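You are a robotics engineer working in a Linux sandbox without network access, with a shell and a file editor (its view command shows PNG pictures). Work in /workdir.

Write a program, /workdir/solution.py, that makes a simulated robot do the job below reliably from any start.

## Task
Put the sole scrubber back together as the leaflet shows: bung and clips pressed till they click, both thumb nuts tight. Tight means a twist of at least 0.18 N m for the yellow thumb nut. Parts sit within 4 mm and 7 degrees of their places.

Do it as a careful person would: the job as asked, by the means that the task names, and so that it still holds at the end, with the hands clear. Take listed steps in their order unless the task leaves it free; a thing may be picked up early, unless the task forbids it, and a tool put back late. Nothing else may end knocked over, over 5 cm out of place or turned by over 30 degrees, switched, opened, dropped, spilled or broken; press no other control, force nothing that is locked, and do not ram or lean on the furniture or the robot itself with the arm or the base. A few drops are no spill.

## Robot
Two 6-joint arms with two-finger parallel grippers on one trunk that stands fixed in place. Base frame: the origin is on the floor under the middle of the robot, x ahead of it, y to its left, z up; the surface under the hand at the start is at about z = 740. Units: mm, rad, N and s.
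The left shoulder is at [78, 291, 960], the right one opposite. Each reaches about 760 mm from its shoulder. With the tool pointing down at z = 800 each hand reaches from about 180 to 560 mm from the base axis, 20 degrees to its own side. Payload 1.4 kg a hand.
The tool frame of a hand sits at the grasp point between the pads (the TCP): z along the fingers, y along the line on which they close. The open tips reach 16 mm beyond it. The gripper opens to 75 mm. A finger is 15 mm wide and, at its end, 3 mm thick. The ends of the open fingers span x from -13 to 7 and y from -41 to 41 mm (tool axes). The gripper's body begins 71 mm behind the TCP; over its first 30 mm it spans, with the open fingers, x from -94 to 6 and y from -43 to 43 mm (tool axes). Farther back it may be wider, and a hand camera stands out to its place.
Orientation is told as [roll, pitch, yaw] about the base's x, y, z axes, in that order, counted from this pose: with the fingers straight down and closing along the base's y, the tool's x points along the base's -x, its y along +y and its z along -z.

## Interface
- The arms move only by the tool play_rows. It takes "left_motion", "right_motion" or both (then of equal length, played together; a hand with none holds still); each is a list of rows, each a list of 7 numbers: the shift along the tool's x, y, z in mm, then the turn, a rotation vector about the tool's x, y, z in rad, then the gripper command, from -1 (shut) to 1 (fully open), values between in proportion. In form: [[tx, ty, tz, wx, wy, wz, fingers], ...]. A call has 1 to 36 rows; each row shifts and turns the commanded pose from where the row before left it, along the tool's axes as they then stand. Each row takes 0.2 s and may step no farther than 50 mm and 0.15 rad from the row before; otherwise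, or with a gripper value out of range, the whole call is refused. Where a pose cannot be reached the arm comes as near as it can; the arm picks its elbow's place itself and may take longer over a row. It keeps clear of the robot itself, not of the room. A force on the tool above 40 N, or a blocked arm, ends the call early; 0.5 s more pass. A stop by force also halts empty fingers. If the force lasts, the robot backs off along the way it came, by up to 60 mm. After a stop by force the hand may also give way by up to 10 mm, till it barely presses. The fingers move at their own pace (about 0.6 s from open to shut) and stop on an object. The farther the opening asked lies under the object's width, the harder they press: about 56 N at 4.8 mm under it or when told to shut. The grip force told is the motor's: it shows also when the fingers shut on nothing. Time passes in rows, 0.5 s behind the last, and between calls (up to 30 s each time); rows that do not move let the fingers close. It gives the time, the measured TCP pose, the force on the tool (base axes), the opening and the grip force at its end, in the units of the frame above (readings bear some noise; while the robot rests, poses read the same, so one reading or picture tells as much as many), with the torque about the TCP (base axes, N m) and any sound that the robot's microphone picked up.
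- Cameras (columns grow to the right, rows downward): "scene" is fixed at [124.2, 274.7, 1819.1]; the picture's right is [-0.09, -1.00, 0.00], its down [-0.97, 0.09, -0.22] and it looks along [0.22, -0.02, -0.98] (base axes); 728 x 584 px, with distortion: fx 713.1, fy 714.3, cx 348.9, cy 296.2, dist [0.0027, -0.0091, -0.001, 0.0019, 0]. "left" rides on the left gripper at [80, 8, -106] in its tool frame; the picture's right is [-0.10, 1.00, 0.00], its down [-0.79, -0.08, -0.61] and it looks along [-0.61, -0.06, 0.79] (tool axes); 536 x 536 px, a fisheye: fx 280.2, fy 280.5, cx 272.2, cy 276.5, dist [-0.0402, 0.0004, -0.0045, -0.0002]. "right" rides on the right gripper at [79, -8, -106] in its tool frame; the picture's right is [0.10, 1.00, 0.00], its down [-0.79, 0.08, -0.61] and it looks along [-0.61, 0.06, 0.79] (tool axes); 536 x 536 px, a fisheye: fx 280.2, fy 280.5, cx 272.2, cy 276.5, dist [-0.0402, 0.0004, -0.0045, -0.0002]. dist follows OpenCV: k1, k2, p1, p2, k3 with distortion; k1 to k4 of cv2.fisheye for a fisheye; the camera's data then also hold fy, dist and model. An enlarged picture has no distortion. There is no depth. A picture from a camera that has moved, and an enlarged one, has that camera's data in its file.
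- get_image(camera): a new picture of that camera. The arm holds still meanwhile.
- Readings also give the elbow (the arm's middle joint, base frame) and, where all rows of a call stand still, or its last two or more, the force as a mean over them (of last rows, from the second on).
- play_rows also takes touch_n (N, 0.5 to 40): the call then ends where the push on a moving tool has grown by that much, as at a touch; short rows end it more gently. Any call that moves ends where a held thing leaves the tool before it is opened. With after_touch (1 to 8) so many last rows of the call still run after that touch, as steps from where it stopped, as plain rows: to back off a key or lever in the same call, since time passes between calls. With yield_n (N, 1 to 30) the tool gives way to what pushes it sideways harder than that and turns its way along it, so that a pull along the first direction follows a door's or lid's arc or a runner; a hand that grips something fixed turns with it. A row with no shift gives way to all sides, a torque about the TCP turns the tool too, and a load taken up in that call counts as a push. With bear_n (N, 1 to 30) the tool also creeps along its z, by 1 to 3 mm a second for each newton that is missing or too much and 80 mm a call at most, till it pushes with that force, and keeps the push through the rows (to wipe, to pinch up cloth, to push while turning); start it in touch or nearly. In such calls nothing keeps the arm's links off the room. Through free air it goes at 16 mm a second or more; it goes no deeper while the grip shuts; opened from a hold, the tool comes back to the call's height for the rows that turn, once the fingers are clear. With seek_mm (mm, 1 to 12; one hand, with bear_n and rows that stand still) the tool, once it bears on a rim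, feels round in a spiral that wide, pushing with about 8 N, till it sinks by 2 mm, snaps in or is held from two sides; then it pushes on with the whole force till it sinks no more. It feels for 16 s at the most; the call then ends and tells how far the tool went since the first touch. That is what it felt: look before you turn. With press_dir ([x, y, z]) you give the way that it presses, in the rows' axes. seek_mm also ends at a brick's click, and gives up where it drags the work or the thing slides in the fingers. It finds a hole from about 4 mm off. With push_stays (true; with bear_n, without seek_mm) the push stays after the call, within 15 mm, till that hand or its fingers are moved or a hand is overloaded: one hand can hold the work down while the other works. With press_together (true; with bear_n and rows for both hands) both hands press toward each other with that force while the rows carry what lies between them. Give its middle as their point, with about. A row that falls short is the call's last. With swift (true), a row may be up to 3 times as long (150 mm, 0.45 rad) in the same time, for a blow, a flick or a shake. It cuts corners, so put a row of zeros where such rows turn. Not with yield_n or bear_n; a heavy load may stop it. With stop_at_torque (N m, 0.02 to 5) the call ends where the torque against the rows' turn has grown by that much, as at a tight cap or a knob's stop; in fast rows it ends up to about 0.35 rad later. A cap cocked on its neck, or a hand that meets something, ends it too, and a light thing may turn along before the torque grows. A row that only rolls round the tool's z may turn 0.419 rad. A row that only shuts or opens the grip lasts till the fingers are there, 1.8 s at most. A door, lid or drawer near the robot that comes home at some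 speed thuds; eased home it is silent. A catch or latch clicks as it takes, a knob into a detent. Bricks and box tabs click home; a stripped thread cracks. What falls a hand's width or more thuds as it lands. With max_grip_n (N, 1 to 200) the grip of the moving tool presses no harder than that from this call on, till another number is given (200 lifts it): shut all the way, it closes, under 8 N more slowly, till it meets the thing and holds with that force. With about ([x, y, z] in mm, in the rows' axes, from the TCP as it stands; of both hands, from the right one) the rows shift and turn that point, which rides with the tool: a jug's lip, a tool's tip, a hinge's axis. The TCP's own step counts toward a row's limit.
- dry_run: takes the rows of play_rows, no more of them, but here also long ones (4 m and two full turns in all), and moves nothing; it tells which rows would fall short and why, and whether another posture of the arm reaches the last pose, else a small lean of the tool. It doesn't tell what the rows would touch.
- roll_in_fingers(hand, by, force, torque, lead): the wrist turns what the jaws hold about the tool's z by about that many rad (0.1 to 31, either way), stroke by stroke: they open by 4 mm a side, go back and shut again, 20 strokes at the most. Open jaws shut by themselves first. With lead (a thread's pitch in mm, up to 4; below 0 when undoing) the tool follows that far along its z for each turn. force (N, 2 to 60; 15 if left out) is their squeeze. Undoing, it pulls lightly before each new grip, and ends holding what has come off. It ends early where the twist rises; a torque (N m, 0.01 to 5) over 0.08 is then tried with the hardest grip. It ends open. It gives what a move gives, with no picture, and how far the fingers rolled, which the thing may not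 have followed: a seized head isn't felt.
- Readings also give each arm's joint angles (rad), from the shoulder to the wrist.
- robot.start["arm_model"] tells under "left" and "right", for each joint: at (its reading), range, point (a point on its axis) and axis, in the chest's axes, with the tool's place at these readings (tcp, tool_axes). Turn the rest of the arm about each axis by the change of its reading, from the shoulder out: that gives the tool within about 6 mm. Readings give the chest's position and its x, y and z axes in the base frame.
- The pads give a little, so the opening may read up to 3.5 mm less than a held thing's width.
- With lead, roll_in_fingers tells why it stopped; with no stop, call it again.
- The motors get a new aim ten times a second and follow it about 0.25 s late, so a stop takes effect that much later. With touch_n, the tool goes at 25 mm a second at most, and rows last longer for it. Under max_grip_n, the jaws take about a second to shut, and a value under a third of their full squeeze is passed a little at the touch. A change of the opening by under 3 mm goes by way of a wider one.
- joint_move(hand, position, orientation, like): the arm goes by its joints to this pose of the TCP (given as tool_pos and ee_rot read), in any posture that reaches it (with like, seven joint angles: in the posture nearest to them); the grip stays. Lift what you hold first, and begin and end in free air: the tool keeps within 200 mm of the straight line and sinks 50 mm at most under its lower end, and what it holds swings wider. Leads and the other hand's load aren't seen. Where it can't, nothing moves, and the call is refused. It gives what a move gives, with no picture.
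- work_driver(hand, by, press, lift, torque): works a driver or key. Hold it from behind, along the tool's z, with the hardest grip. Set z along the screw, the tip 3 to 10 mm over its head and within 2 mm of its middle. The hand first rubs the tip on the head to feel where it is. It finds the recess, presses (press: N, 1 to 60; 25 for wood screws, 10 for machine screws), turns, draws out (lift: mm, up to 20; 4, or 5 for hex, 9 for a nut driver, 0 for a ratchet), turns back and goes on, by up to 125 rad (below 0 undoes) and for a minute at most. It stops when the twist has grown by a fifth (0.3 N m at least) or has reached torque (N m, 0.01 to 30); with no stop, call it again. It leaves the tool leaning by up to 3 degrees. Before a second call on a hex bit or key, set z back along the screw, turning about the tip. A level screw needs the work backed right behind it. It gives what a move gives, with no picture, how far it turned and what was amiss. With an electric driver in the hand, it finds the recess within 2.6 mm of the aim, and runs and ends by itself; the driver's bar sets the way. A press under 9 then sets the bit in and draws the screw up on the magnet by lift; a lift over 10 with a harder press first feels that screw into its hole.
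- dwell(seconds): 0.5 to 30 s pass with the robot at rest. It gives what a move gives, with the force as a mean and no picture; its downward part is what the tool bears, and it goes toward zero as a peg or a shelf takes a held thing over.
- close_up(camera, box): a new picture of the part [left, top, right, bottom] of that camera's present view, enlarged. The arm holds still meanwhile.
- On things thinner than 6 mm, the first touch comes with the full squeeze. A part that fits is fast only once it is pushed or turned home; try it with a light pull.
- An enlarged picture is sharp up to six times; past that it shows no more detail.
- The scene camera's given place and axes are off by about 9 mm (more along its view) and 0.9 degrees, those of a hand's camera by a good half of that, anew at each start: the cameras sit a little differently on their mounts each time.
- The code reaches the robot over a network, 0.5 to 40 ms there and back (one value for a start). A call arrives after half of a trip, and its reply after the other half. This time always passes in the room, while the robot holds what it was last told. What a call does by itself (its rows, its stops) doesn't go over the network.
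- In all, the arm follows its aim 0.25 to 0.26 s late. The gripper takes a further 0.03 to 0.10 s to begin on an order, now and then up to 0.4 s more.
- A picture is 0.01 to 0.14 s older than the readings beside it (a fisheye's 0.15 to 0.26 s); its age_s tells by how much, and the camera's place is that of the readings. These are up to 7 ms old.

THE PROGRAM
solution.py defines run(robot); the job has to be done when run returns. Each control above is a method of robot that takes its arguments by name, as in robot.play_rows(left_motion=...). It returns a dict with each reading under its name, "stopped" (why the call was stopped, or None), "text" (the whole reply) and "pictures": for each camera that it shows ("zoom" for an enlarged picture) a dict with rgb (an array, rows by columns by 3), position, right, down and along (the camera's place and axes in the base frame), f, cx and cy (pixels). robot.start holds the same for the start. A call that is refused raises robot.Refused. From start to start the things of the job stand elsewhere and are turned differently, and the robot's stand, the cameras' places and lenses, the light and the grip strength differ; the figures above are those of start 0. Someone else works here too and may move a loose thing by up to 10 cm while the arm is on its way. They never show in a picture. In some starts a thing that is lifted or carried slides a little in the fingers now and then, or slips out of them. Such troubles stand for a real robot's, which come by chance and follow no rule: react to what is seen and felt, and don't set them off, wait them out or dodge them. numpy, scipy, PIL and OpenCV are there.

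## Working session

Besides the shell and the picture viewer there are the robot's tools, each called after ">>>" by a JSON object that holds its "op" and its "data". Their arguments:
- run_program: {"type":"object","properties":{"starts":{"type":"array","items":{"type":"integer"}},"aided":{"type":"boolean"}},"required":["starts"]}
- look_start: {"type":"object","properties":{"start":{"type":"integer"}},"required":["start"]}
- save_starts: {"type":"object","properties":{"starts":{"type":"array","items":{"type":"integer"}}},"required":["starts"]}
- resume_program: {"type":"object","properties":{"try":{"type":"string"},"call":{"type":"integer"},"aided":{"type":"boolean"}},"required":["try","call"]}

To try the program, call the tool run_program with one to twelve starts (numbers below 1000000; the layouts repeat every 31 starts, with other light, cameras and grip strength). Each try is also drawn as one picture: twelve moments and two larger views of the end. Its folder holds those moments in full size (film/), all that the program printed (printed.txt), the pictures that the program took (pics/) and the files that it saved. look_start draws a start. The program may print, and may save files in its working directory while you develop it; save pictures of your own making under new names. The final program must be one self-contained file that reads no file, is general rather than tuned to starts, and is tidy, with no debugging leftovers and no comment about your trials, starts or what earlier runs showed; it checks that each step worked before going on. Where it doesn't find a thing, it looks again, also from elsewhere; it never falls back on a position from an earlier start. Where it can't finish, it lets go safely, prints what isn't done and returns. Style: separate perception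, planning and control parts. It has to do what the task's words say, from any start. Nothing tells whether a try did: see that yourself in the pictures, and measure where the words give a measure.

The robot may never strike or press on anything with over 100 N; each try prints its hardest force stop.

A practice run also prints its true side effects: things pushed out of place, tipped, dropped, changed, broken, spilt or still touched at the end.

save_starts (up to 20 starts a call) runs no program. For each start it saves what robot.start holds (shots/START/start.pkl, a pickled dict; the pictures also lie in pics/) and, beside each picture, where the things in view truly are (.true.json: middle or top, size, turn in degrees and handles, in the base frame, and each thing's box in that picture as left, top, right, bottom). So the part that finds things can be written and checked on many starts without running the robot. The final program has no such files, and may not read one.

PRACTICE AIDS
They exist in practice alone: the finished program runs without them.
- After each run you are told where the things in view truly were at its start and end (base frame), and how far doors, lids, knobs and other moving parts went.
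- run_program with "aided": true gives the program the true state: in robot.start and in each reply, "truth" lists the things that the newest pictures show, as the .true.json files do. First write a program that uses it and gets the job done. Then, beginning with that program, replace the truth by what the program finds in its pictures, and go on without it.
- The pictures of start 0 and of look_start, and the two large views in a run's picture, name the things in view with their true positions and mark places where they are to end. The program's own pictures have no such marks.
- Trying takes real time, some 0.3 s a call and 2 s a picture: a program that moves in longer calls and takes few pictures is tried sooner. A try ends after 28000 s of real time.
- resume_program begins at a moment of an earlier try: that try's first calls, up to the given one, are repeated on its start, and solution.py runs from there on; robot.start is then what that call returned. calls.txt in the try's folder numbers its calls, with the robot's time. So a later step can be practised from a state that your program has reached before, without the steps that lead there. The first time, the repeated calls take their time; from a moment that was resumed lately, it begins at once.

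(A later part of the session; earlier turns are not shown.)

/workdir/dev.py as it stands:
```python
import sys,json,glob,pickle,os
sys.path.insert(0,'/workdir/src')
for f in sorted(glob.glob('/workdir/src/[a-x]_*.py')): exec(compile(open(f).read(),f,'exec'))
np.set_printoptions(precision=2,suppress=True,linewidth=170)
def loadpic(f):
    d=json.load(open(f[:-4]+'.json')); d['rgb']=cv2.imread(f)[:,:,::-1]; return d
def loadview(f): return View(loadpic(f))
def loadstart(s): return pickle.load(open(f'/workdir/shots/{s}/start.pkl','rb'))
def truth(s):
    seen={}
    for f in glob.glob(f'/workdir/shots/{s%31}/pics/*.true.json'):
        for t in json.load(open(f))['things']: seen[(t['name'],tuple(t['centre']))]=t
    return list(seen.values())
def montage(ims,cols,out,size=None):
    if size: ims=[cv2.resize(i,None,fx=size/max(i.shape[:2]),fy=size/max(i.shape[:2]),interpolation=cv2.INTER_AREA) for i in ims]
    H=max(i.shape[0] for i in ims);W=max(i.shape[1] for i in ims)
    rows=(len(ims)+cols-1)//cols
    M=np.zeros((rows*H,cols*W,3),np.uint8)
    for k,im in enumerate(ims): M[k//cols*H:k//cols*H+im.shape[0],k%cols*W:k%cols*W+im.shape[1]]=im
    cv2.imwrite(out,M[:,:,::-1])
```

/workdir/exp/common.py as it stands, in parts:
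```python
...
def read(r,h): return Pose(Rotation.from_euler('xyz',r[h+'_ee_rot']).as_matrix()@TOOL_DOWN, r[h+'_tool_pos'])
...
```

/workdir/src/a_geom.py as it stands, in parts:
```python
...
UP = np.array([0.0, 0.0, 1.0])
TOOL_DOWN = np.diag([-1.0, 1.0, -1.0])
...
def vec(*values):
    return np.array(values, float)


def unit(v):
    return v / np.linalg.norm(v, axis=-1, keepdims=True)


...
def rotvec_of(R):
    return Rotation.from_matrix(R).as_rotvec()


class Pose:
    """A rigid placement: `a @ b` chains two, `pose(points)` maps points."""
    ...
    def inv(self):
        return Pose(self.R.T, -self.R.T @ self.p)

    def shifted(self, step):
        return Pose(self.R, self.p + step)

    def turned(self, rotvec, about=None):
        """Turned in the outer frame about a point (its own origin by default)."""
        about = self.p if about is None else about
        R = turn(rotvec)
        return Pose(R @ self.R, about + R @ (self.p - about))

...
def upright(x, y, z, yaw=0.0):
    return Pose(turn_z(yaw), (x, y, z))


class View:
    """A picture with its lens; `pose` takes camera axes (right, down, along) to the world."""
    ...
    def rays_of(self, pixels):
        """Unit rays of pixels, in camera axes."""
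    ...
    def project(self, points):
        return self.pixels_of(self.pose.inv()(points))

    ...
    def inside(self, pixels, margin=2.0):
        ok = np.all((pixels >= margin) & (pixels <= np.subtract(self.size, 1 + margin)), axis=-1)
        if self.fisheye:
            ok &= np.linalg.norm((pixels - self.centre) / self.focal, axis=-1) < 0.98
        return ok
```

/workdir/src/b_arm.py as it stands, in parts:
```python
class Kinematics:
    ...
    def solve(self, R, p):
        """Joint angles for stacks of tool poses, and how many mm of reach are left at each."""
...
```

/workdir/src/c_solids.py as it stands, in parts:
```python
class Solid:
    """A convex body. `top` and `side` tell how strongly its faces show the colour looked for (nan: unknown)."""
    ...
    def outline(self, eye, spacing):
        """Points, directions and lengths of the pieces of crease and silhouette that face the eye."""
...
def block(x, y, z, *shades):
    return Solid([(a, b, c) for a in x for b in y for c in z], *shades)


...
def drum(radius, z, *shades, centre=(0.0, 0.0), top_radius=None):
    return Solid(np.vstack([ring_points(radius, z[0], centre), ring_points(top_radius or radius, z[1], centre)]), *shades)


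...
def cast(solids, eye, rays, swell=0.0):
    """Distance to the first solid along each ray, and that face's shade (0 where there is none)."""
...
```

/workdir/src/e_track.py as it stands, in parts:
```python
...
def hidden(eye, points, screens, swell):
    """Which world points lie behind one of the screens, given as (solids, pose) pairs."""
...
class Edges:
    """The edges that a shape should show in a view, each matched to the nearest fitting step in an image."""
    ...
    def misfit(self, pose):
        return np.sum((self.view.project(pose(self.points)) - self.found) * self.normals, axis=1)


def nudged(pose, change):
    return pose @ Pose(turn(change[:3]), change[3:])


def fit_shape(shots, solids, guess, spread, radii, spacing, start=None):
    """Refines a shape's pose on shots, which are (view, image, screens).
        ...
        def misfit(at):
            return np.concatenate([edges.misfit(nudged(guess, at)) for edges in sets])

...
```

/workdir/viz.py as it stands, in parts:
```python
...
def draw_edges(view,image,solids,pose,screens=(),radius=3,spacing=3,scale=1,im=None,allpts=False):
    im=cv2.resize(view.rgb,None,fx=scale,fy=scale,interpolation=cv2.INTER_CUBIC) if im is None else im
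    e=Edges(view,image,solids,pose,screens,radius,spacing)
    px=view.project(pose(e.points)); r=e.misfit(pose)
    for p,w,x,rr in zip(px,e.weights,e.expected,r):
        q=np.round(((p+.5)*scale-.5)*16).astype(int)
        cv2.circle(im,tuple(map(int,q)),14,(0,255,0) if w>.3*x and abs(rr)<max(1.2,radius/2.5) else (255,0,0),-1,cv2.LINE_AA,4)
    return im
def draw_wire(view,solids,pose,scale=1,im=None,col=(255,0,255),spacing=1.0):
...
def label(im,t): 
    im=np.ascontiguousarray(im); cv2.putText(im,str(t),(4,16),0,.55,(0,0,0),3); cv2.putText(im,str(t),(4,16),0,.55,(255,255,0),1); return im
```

```bash
cd /workdir; cat >> src/e_track.py <<'E'


def probes(view, solids, pose, screens, count):
    """Points on and round a shape that the view should show, with the shade expected at each."""
    eye = pose.inv()(view.pose.p)
    corners = np.vstack([solid.corners for solid in solids])
    low, high = corners.min(0), corners.max(0)
    rim = 0.12 * (high - low).max()
    aims = np.random.default_rng(0).uniform(low - (rim, rim, 0), high + (rim, rim, 0), (count, 3))
    rays = unit(aims - eye)
    reach, shade = cast(solids, eye, rays)
    points = eye + rays * np.where(np.isfinite(reach), reach, np.linalg.norm(aims - eye, axis=1))[:, None]
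    keep = np.isfinite(shade) & view.inside(view.project(pose(points)))
    keep[keep] = ~hidden(view.pose.p, pose(points[keep]), screens, 4.0)
    return points[keep], shade[keep]


def likeness(view, image, points, shade):
    """Correlation of the image with the expected shades, for stacks of probe points in the world."""
    if len(shade) < 12 or shade.std() < 0.05:
        return np.zeros(points.shape[:-2])
    pixels = np.round(view.project(points)).astype(int)
    values = image[np.clip(pixels[..., 1], 0, view.size[1] - 1), np.clip(pixels[..., 0], 0, view.size[0] - 1)]
    values = values - values.mean(axis=-1, keepdims=True)
    return values @ (shade - shade.mean()) / len(shade) / shade.std() / np.sqrt(values.var(axis=-1) + 0.01)


def grid(reach, step):
    ticks = np.arange(-reach, reach + step / 2, step)
    return np.stack(np.meshgrid(ticks, ticks), -1).reshape(-1, 2)


def search_on_table(shots, solids, guess, reach, step, yaws, count=500):
    """The best pose among level shifts and turns of a guess, and its likeness."""
    shifts = np.pad(grid(reach, step), ((0, 0), (0, 1)))
    blurred = [cv2.GaussianBlur(np.clip(image, 0, 1), (0, 0), 1.5) for _, image, _ in shots]
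    best = guess, -1.0
    for yaw in yaws:
        pose, score = guess.turned(UP * yaw), np.zeros(len(shifts))
        for (view, _, screens), image in zip(shots, blurred):
            points, shade = probes(view, solids, pose, screens, count)
            score += likeness(view, image, pose(points) + shifts[:, None], shade) / len(shots)
        if score.max() > best[1]:
            best = pose.shifted(shifts[score.argmax()]), score.max()
    return best


def search_round_eye(shot, solids, guess, reach, count=900):
    """The best pose among turns of a guess round the camera, by up to `reach` rad, and its likeness."""
    view, image, screens = shot
    points, shade = probes(view, solids, guess, screens, count)
    image = cv2.GaussianBlur(np.clip(image, 0, 1), (0, 0), 2.0)
    eye, best = view.pose.p, np.zeros(3)
    spokes = guess(points) - eye
    for step in (reach / 4, reach / 12):
        ticks = np.arange(-4, 5) if step > reach / 5 else np.arange(-2, 3)
        turns = best + step * np.stack(np.meshgrid(ticks, ticks, ticks), -1).reshape(-1, 3)
        score = likeness(view, image, eye + spokes @ np.swapaxes(Rotation.from_rotvec(turns).as_matrix(), 1, 2), shade)
        best = turns[score.argmax()]
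    return guess.turned(best, eye), score.max()
E
cat > ba.py <<'E'
from viz import *
nan=math.nan
def white(rgb):
    p=rgb[::4,::4].reshape(-1,3).astype(np.float32); hi=p.max(1); ok=(hi-p.min(1)<0.22*hi)&(hi>np.percentile(hi,55))&(hi<250)
    return np.median(p[ok],axis=0)
def teal(v,w):
    c=v.rgb.astype(np.float32)/w
    return ((c[...,1]+c[...,2])/2-c[...,0])/0.36
P0=dict(L=139,W=88,H=58,wx=57,wy0=-79,wy1=3.5,sx=40,sy=18.5,sp=16.2,sw=2.5,sh=1.5,bx=-115,by=-53,br=9.5,bh=3,ux=85,uy=52,ur=14,uh=3,rx=113.7,ry=-50,rr=22,rh=20,fo=1,floor=42)
def base(P):
    g=type('P',(),P); S=[]; T=(1,.55)
    S+=[block((-g.L,-g.wx),(-g.W,g.W),(-g.H,0),*T),block((g.wx,g.L),(-g.W,g.W),(-g.H,0),*T),block((-g.wx,g.wx),(-g.W,g.wy0),(-g.H,0),*T),block((-g.wx,g.wx),(g.wy1,g.W),(-g.H,0),*T)]
    S+=[block((-g.L-g.fo,g.L+g.fo),(-g.W-g.fo,g.W+g.fo),(-g.H-8,-g.H),0,0), block((-g.wx,g.wx),(g.wy0,g.wy1),(-g.H,-26),nan,nan)]
    S+=[block((-g.sx,g.sx),(g.sy+k*g.sp-g.sw,g.sy+k*g.sp+g.sw),(0,g.sh),0,0) for k in range(4)]
    S+=[drum(g.br,(0,g.bh),0,0,centre=(g.bx,g.by)),drum(g.rr,(0,g.rh),0,0,centre=(g.rx,g.ry)),drum(g.rr-4,(g.rh-1,g.rh+.3),nan,nan,centre=(g.rx,g.ry))]
    for s in (-1,1):
        S+=[drum(g.ur,(0,g.uh),0,nan,centre=(s*g.ux,g.uy)),drum(6,(0,76),nan,nan,centre=(s*g.ux,g.uy)),block((s*58,s*82),(-51,-25),(0,22))]
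    return S
def gripper(opening):
    S=[block((-97,8),(-46,46),(-86,-58)),drum(29,(-200,-86),centre=(-44,0))]
    for s in (-1,1):
        h=opening/2
        prof=[(16,-6,3),(0,-20,6),(-13,-32,11),(-32,-55,20),(-47,-96,27),(-58,-96,27)]
        for a,b in ((0,3),(3,5)): S.append(Solid([(x,s*(h+y),z) for z,xb,t in prof[a:b+1] for x in (7,xb) for y in (0,t)]))
    return S
def rd(r,h): return Pose(Rotation.from_euler('xyz',r[h+'_ee_rot']).as_matrix()@TOOL_DOWN, r[h+'_tool_pos'])
if __name__=='__main__':
    import time
    S=base(P0); out=[]; ims=[]; G=gripper(75)
    for s in (4,8,10,21):
        L=pickle.load(open(f'runs/006_start{s}/log.pkl','rb'))['log']
        c={4:(440,80),8:(473,0),10:(525,85),21:(416,145)}[s]
        v=View(L[0]['pic']); w=white(v.rgb); t=time.time()
        B,sc=search_on_table([(v,teal(v,w),[])],S,upright(*c,806,-1.57),60,5,np.radians(np.arange(-15,16,3)))
        print(s,B.p,B.yaw,sc,time.time()-t)
        for i,l in enumerate(L[1:],1):
            v=View(l['pic']); h=l['hand']; scr=[]; g=B; t=time.time()
            if h!='scene':
                w=white(v.rgb); scr=[(G,rd(l['r'],h))]
                g,sc=search_round_eye((v,teal(v,w),scr),S,B,.14)
            elif s==4: continue
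            F=teal(v,w)
            p,q,cov=fit_shape([(v,F,scr)],S,g,[.06]*3+[15]*3,(16,10,6,4,3) if h!='scene' else (24,16,10,6,4),4)
            if h=='scene' and i==1: B=p
            print(s,i,h,round(sc,2),round(q,2),np.degrees(rotvec_of((B.inv()@p).R)),np.sqrt(np.diag(cov))[3:],round(time.time()-t,2))
            out.append((s,i,h,p.R,p.p,q,w))
            if i in(2,5,25): ims.append(label(draw_edges(v,F,S,p,scr),f'{s} {i} {q:.2f}'))
    pickle.dump(out,open('tmp/ba0.pkl','wb')); montage(ims[:9],3,'tmp/a.png',600)
E
python3 ba.py | awk 'NR%3==1'
```

```text
4 [410. 110. 806.] -1.3082006122008507 0.441171084561945 0.41487932205200195
4 6 left 0.49 0.24 [ -2.26  -6.03 -12.64] [0.84 1.42 2.93] 0.12
4 9 left 0.53 0.11 [  1.62 -10.82  -8.62] [1.11 3.2  7.77] 0.11
4 12 left 0.42 0.13 [-1.76  0.62 -2.1 ] [1.78 1.5  2.68] 0.14
4 15 left 0.64 0.21 [  4.93  -0.16 -10.85] [2.65 1.97 2.67] 0.16
4 18 left 0.55 0.16 [ 6.94 -1.58 -8.27] [7.48 2.52 6.66] 0.13
4 21 right 0.68 0.91 [ -0.49  -1.82 -14.2 ] [0.43 0.68 0.56] 0.15
4 24 right 0.65 0.22 [ -0.31  -8.03 -11.13] [0.85 1.47 1.18] 0.17
4 27 right 0.72 0.66 [ -1.56  -8.11 -13.76] [8.18 0.68 9.44] 0.1
4 30 right 0.52 0.18 [  1.82  -8.24 -11.28] [3.56 4.05 4.03] 0.14
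4 33 right 0.62 0.36 [ -1.31  -8.88 -13.98] [0.8  1.21 1.16] 0.14
8 [468. -25. 806.] -1.57 0.8920788074627332 0.373110294342041
8 3 scene 0.89 0.68 [-0.19  0.44 -0.06] [0.84 0.37 0.86] 0.08
8 6 left 0.88 0.87 [-0.38 -0.43 -2.12] [0.31 0.19 0.66] 0.14
8 9 left 0.88 0.94 [-0.97 -0.88 -2.04] [0.38 0.28 0.43] 0.15
8 12 left 0.9 0.88 [-0.53 -0.51 -2.57] [0.55 0.45 0.99] 0.16
8 15 left 0.89 0.84 [-0.96 -0.64 -2.54] [0.51 0.46 0.65] 0.16
8 18 left 0.9 0.82 [ 0.16 -0.75 -2.72] [0.23 0.21 0.32] 0.14
8 21 right 0.82 0.91 [ 0.13 -1.19  1.3 ] [0.3  0.22 0.32] 0.16
8 24 right 0.94 0.83 [1.37 2.09 0.82] [1.14 1.54 6.13] 0.08
8 27 right 0.86 0.91 [-0.07 -1.05  1.49] [0.31 0.32 0.34] 0.13
8 30 right 0.89 0.91 [ 0.64 -1.1   1.42] [0.38 0.23 0.53] 0.1
8 33 right 0.87 0.93 [ 0.38 -1.14  1.17] [0.39 0.26 0.4 ] 0.1
10 [525.  85. 806.] -1.57 0.8812748785703798 0.22655177116394043
10 3 scene 0.88 0.73 [-0.09  0.16  0.01] [0.38 0.45 1.12] 0.05
10 6 left 0.79 0.85 [ 0.34 -0.44  2.02] [0.28 0.22 0.44] 0.11
10 9 left 0.7 0.61 [ 4.18 -0.9   1.68] [0.68 0.74 0.95] 0.1
10 12 left 0.77 0.92 [-0.19 -0.23  2.12] [0.32 0.31 0.39] 0.1
10 15 left 0.73 0.91 [-0.42 -0.4   1.84] [0.3  0.27 0.44] 0.09
10 18 left 0.75 0.89 [ 1.68 -0.27  2.11] [0.31 0.2  0.76] 0.1
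10 21 right 0.86 0.94 [ 1.24  1.47 -0.2 ] [0.33 0.35 0.48] 0.11
10 24 right 0.86 0.94 [ 1.11  1.54 -0.04] [0.18 0.34 0.38] 0.11
10 27 right 0.86 0.89 [ 1.07  1.27 -0.33] [0.32 0.38 0.55] 0.09
10 30 right 0.87 0.94 [ 1.02  1.48 -0.43] [0.21 0.39 0.46] 0.15
10 33 right 0.87 0.94 [ 0.89  1.36 -0.53] [0.33 0.44 0.52] 0.08
21 [401. 140. 806.] -1.57 0.8825979191418981 0.21312737464904785
21 3 scene 0.88 0.72 [-0.72 -0.17 -0.02] [0.14 0.53 1.47] 0.05
21 6 left 0.9 0.92 [ 0.66 -3.62 -1.87] [0.33 0.22 0.36] 0.09
21 9 left 0.82 0.84 [ 1.85 -3.68 -2.15] [0.33 0.14 0.36] 0.1
21 12 left 0.86 0.91 [ 0.87 -3.22 -2.62] [0.3  0.31 0.49] 0.1
21 15 left 0.91 0.79 [ 3.5  -3.51 -2.02] [0.34 0.3  0.74] 0.09
21 18 left 0.77 0.94 [ 1.61 -3.18 -1.66] [0.39 0.23 0.36] 0.09
21 21 right 0.86 0.89 [1.87 0.69 1.51] [0.29 0.37 0.58] 0.1
21 24 right 0.88 0.87 [2.01 0.25 1.05] [0.31 0.35 0.53] 0.08
21 27 right 0.83 0.9 [1.85 0.85 1.08] [0.34 0.38 0.43] 0.1
21 30 right 0.83 0.89 [2.03 1.11 1.17] [0.37 0.38 0.47] 0.12
21 33 right 0.86 0.88 [3.1  1.35 1.96] [0.3  0.23 0.6 ] 0.21
```

View /workdir/tmp/a.png

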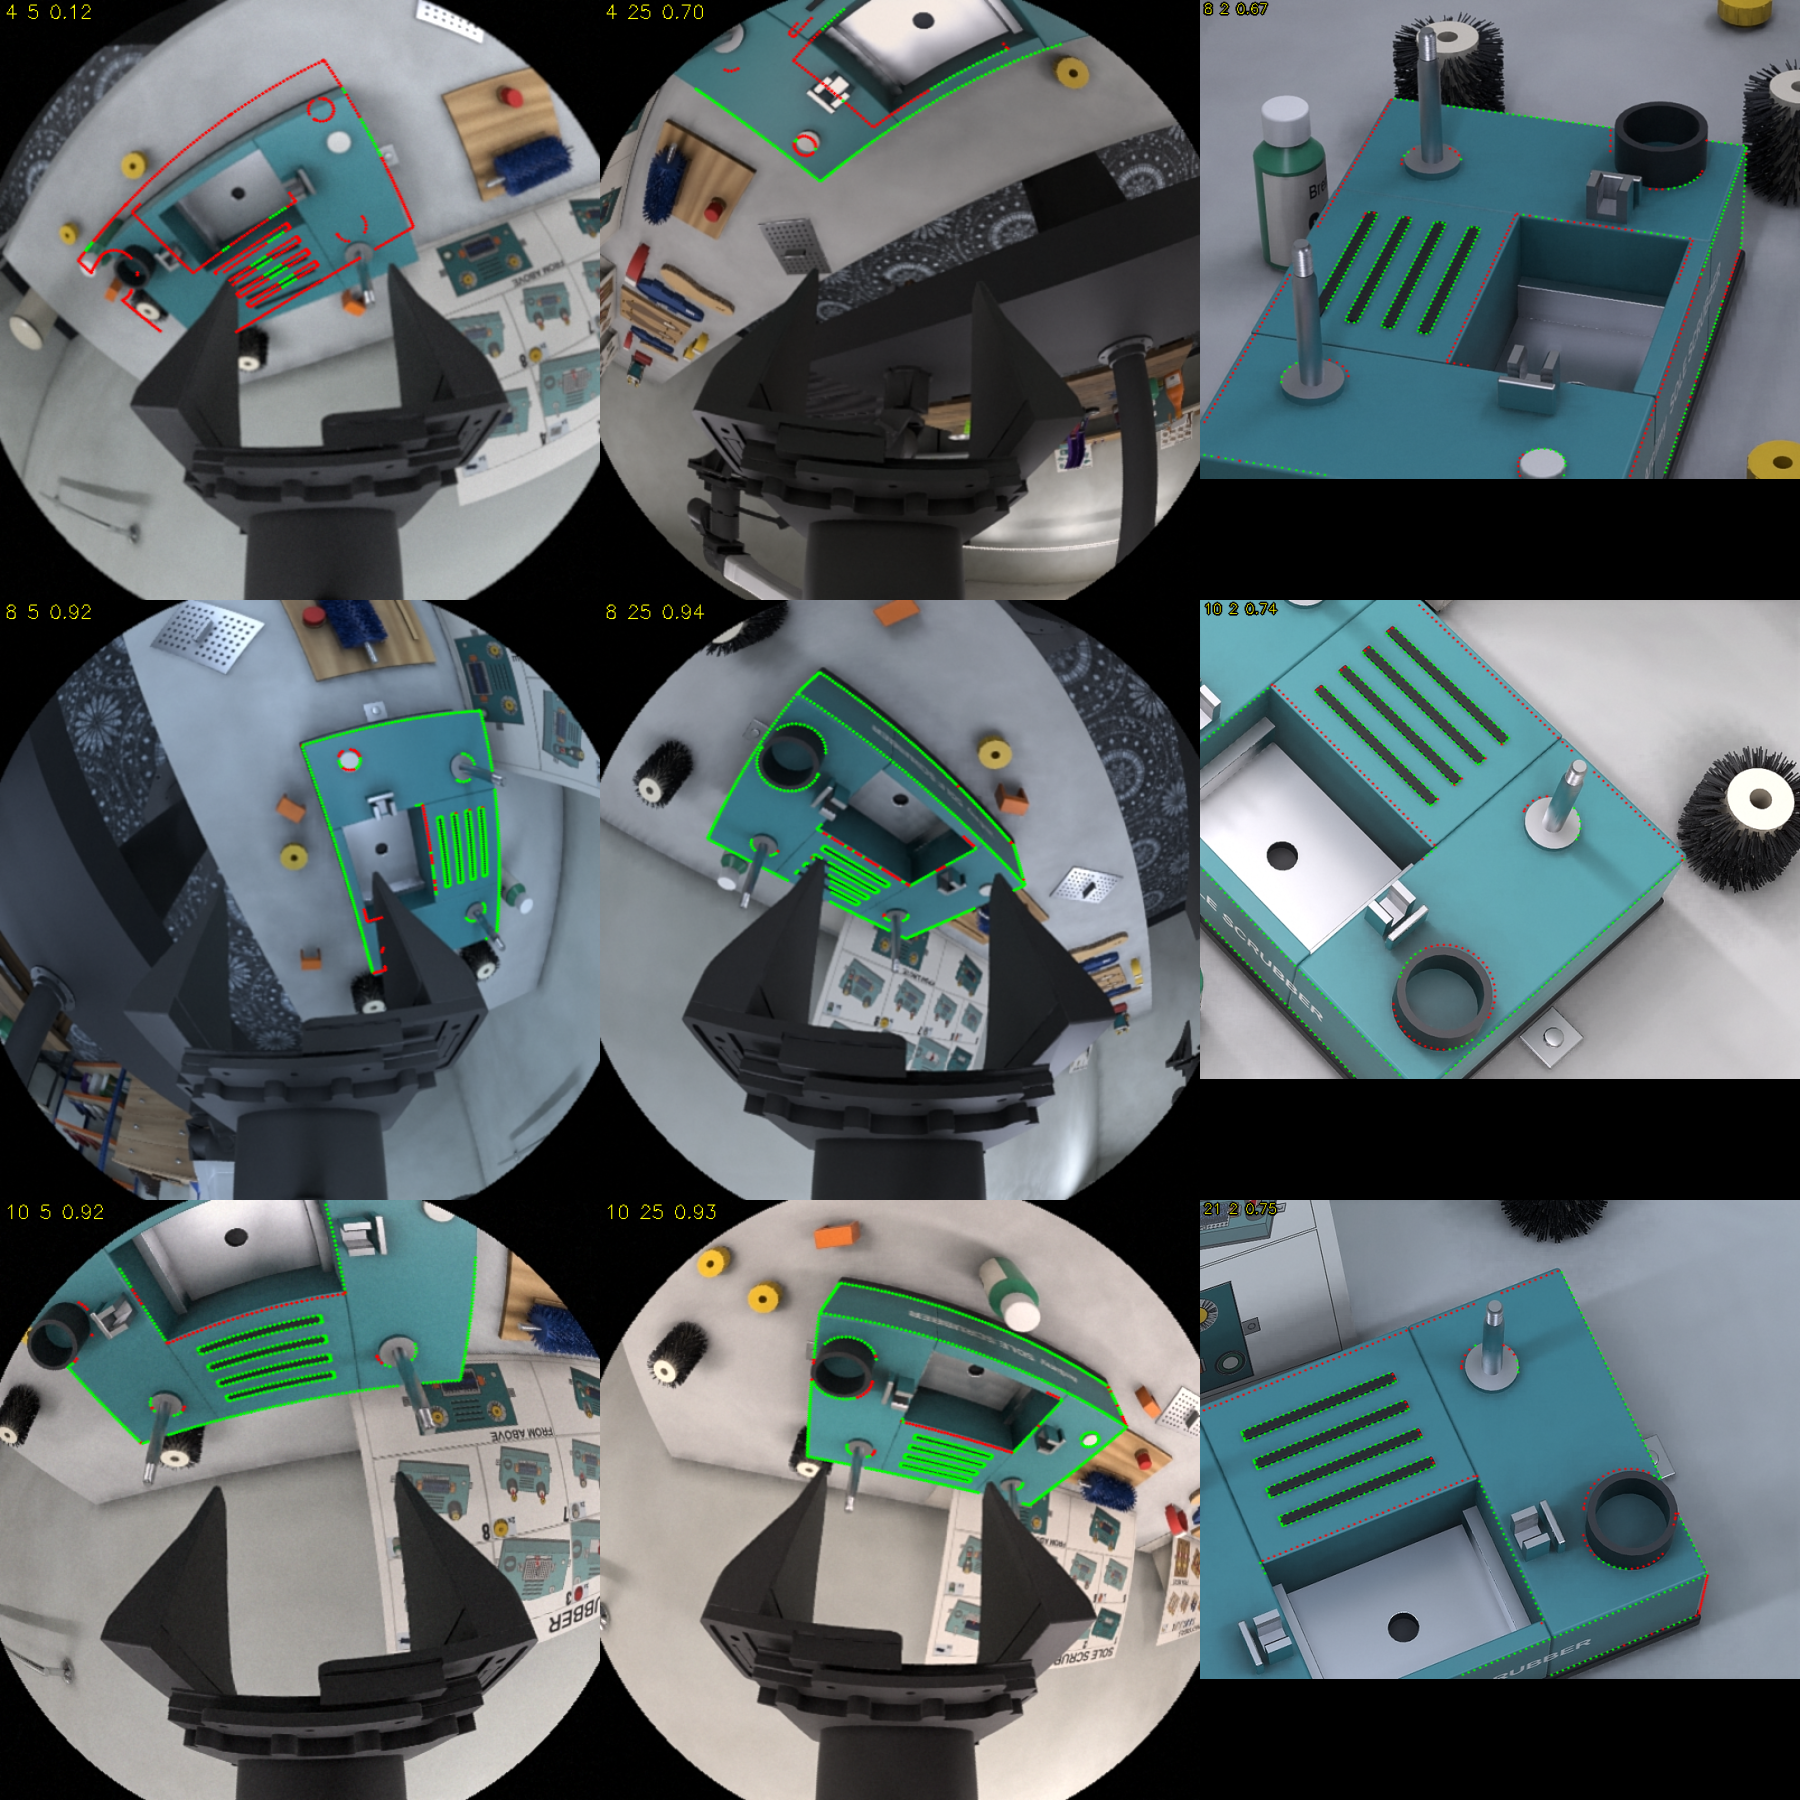

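```bash
cd /workdir; cat > bundle.py <<'E'
from viz import *
from scipy.spatial import cKDTree
def bundle(make,P,obs,fixed=(),iters=(4,3,3,2.5),spacing=4,prior=3.0,pose_prior=None,verbose=True):
    """obs: list of dict(view,image,screens,pose,w); adjusts P and poses. make(P,ob)->solids"""
    keys=[k for k in P if k not in fixed]; P=dict(P); Pinit=dict(P)
    for rad in iters:
        H=np.zeros((len(keys),)*2); g=np.zeros(len(keys)); back=[]; tot=0; ss=0; cache={}
        for o in obs:
            kk=o.get('key')
            if kk not in cache:
                S=make(P,o); aff=[]
                for k in keys:
                    S2=make({**P,k:P[k]+.01},o)
                    aff.append([np.linalg.lstsq(np.c_[a.corners,np.ones(len(a.corners))],(b.corners-a.corners)/.01,rcond=None)[0] for a,b in zip(S,S2)])
                cache[kk]=S,np.array(aff)
            S,aff=cache[kk]
            e=Edges(o['view'],o['image'],S,o['pose'],o['screens'],rad*o.get('rs',1),spacing)
            if len(e.points)<5: back.append(None); continue
            eye=o['pose'].inv()(o['view'].pose.p); outl=[s.outline(eye,spacing)[0] for s in S]
            own=np.concatenate([np.full(len(x),i) for i,x in enumerate(outl)])[cKDTree(np.vstack(outl)).query(e.points)[1]]
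            r=e.misfit(o['pose']); G=np.stack([(e.misfit(nudged(o['pose'],np.r_[0,0,0,d*.01]))-r)/.01 for d in np.eye(3)],1)
            Jp=np.hstack([np.cross(e.points,G),G])
            Jk=np.einsum('ni,knij,nj->nk',np.c_[e.points,np.ones(len(r))],aff[:,own],G)
            w=e.weights*o.get('w',1)/(1+(r/(rad*o.get('rs',1)/3))**2)**2
            A=(Jp.T*w)@Jp+np.diag(o.get('prior',[1e2]*3+[1e-3]*3)); Bm=(Jp.T*w)@Jk; a=(Jp.T*w)@r
            H+=(Jk.T*w)@Jk-Bm.T@np.linalg.solve(A,Bm); g+=(Jk.T*w)@r-Bm.T@np.linalg.solve(A,a); back.append((A,Bm,a)); tot+=w.sum(); ss+=w@r**2
        H+=np.eye(len(keys))/prior**2; g+=np.array([P[k]-Pinit[k] for k in keys])/prior**2
        d=-np.linalg.solve(H,g)
        for k,x in zip(keys,d): P[k]+=x
        for o,b in zip(obs,back):
            if b: o['pose']=nudged(o['pose'],-np.linalg.solve(b[0],b[2]+b[1]@d))
        if verbose: print('rms',round(math.sqrt(ss/tot),3),round(tot))
    sd=np.sqrt(np.diag(np.linalg.inv(H)))
    print(', '.join(f'{k}={P[k]:.2f}({s:.2f})' for k,s in zip(keys,sd)))
    return P
E
cat > t3.py <<'E'
from ba import *
from bundle import bundle
G=gripper(75); obs=[]
logs={s:pickle.load(open(f'runs/006_start{s}/log.pkl','rb'))['log'] for s in (4,8,10,21)}
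for s,i,h,R,p,q,w in pickle.load(open('tmp/ba0.pkl','rb')):
    if q<(.6 if h=='scene' else .8): continue
    l=logs[s][i]; v=View(l['pic'])
    obs.append(dict(view=v,image=teal(v,w),screens=[] if h=='scene' else [(G,rd(l['r'],h))],pose=Pose(R,p),rs=2 if h=='scene' else 1,s=s,i=i,h=h))
def make(P,o):
    return base(P)
for name,sel in (('scene',[o for o in obs if o['h']=='scene']),('hand',[o for o in obs if o['h']!='scene']),('all',obs)):
    print(name,len(sel)); P=bundle(make,P0,sel,fixed=('ux','floor'),iters=(5,4,4,3,3,2.5,2.5),verbose=False)
for o in obs:
    if o['h']=='scene': print(o['s'],o['pose'].p,np.degrees(o['pose'].yaw))
E
python3 t3.py
```

```text
scene 9
L=137.71(0.11), W=87.70(0.08), H=59.24(0.13), wx=56.01(0.09), wy0=-77.83(0.15), wy1=0.16(0.05), sx=39.79(0.06), sy=16.87(0.05), sp=15.97(0.02), sw=2.11(0.04), sh=2.30(0.18), bx=-112.90(0.13), by=-54.62(0.09), br=8.77(0.06), bh=4.40(0.19), uy=50.13(0.09), ur=13.10(0.07), uh=4.67(0.17), rx=113.07(0.15), ry=-51.61(0.13), rr=21.25(0.09), rh=21.73(0.57), fo=1.00(3.00)
hand 96
L=137.58(0.09), W=87.75(0.07), H=59.50(0.14), wx=56.07(0.06), wy0=-77.63(0.09), wy1=0.60(0.05), sx=39.41(0.06), sy=17.23(0.04), sp=16.00(0.02), sw=1.96(0.03), sh=2.37(0.07), bx=-113.30(0.10), by=-54.44(0.09), br=8.62(0.05), bh=4.57(0.16), uy=50.37(0.10), ur=13.15(0.07), uh=4.51(0.15), rx=113.04(0.09), ry=-51.46(0.08), rr=21.12(0.05), rh=20.91(0.17), fo=1.00(3.00)
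all 105
L=137.60(0.07), W=87.82(0.05), H=59.42(0.09), wx=56.05(0.05), wy0=-77.77(0.08), wy1=0.38(0.04), sx=39.63(0.04), sy=17.07(0.03), sp=16.01(0.01), sw=2.06(0.02), sh=2.28(0.05), bx=-113.07(0.08), by=-54.66(0.06), br=8.68(0.04), bh=4.69(0.12), uy=50.29(0.06), ur=13.13(0.05), uh=4.57(0.11), rx=113.06(0.08), ry=-51.55(0.07), rr=21.19(0.04), rh=20.78(0.16), fo=1.00(3.00)
8 [467.42 -16.17 810.9 ] -89.81171025100237
8 [467.3  -16.12 810.69] -89.84492981890983
8 [466.85 -15.69 811.81] -90.07081867440516
10 [524.87  83.87 811.29] -90.61291866537903
10 [524.72  83.55 811.48] -90.50917517612265
10 [524.92  83.91 810.86] -90.72607220171282
21 [405.95 137.93 796.94] -90.68355414239304
21 [405.99 137.49 795.95] -90.60079961569463
21 [405.82 137.76 796.53] -90.66648245928351
```

```bash
cd /workdir; python3 - <<'E'
s=open('ba.py').read()
import re
s=re.sub(r"P0=dict\(.*\)","P0=dict(L=137.6,W=87.8,H=60,wx=56.05,wy0=-77.75,wy1=.4,sx=39.7,sy=17.05,sp=16,sw=2.05,sh=1.7,bx=-113.05,by=-54.65,br=8.7,bh=4.1,ux=85,uy=50.25,ur=13.1,uh=4,rx=113.05,ry=-51.55,rr=21.2,rh=20.2,fo=1,floor=42)",s)
s=s.replace("(-g.H,0),*T","(-g.H,-.55),*T")
open('ba.py','w').write(s)
E
cat > t4.py <<'E'
from ba import *
from bundle import bundle
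G=gripper(75); obs=[]; S=base(P0)
logs={s:pickle.load(open(f'runs/006_start{s}/log.pkl','rb'))['log'] for s in (4,8,10,21)}
for s,i,h,R,p,q,w in pickle.load(open('tmp/ba0.pkl','rb')):
    if q<(.6 if h=='scene' else .8): continue
    l=logs[s][i]; v=View(l['pic']); scr=[] if h=='scene' else [(G,rd(l['r'],h))]
    p,q,c=fit_shape([(v,teal(v,w),scr)],S,Pose(R,p),[.05]*3+[10]*3,(6,4,3,3) if h!='scene' else (10,6,4,4),4)
    obs.append(dict(view=v,image=v.rgb.astype(np.float32).mean(2)/w.mean(),screens=scr,pose=p,rs=2 if h=='scene' else 1,s=s,i=i,h=h,prior=[1e12]*3+[1e8]*3))
pickle.dump([(o['s'],o['i'],o['h'],o['pose'].R,o['pose'].p) for o in obs],open('tmp/ba1.pkl','wb'))
def make(P,o):
    return [Solid(x.corners) for x in S[:4]]+[block((-50,50),(-75,-2),(-60,P['fz']),1,1),drum(P['hr'],(P['fz']-1,P['fz']+.02),0,0,centre=(P['hx'],P['hy']))]
bundle(make,dict(fz=-46,hr=7.5,hx=0,hy=-38.6),obs,iters=(8,6,4,3,2.5),verbose=False,spacing=2)
# crops
def crop(v,pose,pt,mm,n=440):
    eye=v.pose.p; a=unit(pose(pt)-eye); r=unit(np.cross(a,UP)); d=np.cross(a,r); f=n*np.linalg.norm(pose(pt)-eye)/mm
    nv=View(dict(rgb=np.zeros((n,n,3),np.uint8),f=f,cx=n/2,cy=n/2,right=r,down=d,along=a,position=eye))
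    g=np.stack(np.meshgrid(np.arange(n),np.arange(n)),-1); px=v.project(eye+nv.rays_of(g)@nv.pose.R.T*100).astype(np.float32)
    nv.rgb=cv2.remap(v.rgb,px[...,0],px[...,1],cv2.INTER_CUBIC); return nv
O={(o['s'],o['i']):o for o in obs}
L=pickle.load(open('runs/007_start4/log.pkl','rb'))['log']
for i in (54,56,58,60):
    v=View(L[i]['pic']); w=white(v.rgb); scr=[(G,rd(L[i]['r'],'left'))]
    g,sc=search_round_eye((v,teal(v,w),scr),S,upright(440,20,808,-1.57),.2)
    p,q,c=fit_shape([(v,teal(v,w),scr)],S,g,[.06]*3+[15]*3,(20,16,10,6,4,3),4); print(i,q,p.p)
    O[(7,i)]=dict(view=View(L[i+1]['pic']),pose=p)
C={'bear':[(crop(O[k]['view'],O[k]['pose'],vec(sx*70,-38,10),50),O[k]['pose']) for k,sx in (((8,2),1),((8,3),-1),((10,2),1),((21,2),1),((21,3),-1),((7,56),-1),((7,60),-1),((10,3),-1))],
'stud':[(crop(O[k]['view'],O[k]['pose'],vec(sx*85,50,62),50),O[k]['pose']) for k,sx in (((8,2),1),((8,3),-1))],
'well':[(crop(O[k]['view'],O[k]['pose'],vec(sx*70,-45,-10),130),O[k]['pose']) for k,sx in (((8,2),1),((21,2),1))]}
pickle.dump({k:[(dict(rgb=v.rgb,f=v.focal[0],cx=v.centre[0],cy=v.centre[1],right=v.pose.R[:,0],down=v.pose.R[:,1],along=v.pose.R[:,2],position=v.pose.p),p.R,p.p) for v,p in c] for k,c in C.items()},open('tmp/crops.pkl','wb'))
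E
python3 t4.py; cat > t5.py <<'E'
from ba import *
C=pickle.load(open('tmp/crops.pkl','rb')); Y=-38.65
S=[]
for s in (-1,1):
    S+=[block((s*61,s*73),(Y-10,Y-4.5),(0,20)),block((s*61,s*73),(Y+4.5,Y+10),(0,20)),block((s*61,s*73),(Y-10,Y+10),(0,8)),block((s*77,s*80),(Y-12,Y+12),(0,18))]
    S+=[drum(5,(4,60),centre=(s*85,50.25)),drum(4,(60,75),centre=(s*85,50.25)),block((s*50,s*56),(-77.7,.4),(-46,-30))]
S+=[drum(18,(19,20.2),centre=(113.05,-51.55))]
ims=[draw_wire(View(d),S,Pose(R,p),spacing=1.0 if k!='well' else 2) for k in C for d,R,p in C[k]]
montage(ims,4,'tmp/a.png')
E
python3 t5.py
```

```text
fz=-52.01(0.13), hr=7.41(0.03), hx=0.04(0.04), hy=-39.08(0.06)
54 0.9487565042333762 [419.    46.57 800.59]
56 0.978257807525209 [417.11  45.68 798.48]
58 0.9890850454734256 [421.77  42.09 800.68]
60 0.7607029418457849 [424.5   45.54 796.67]
```

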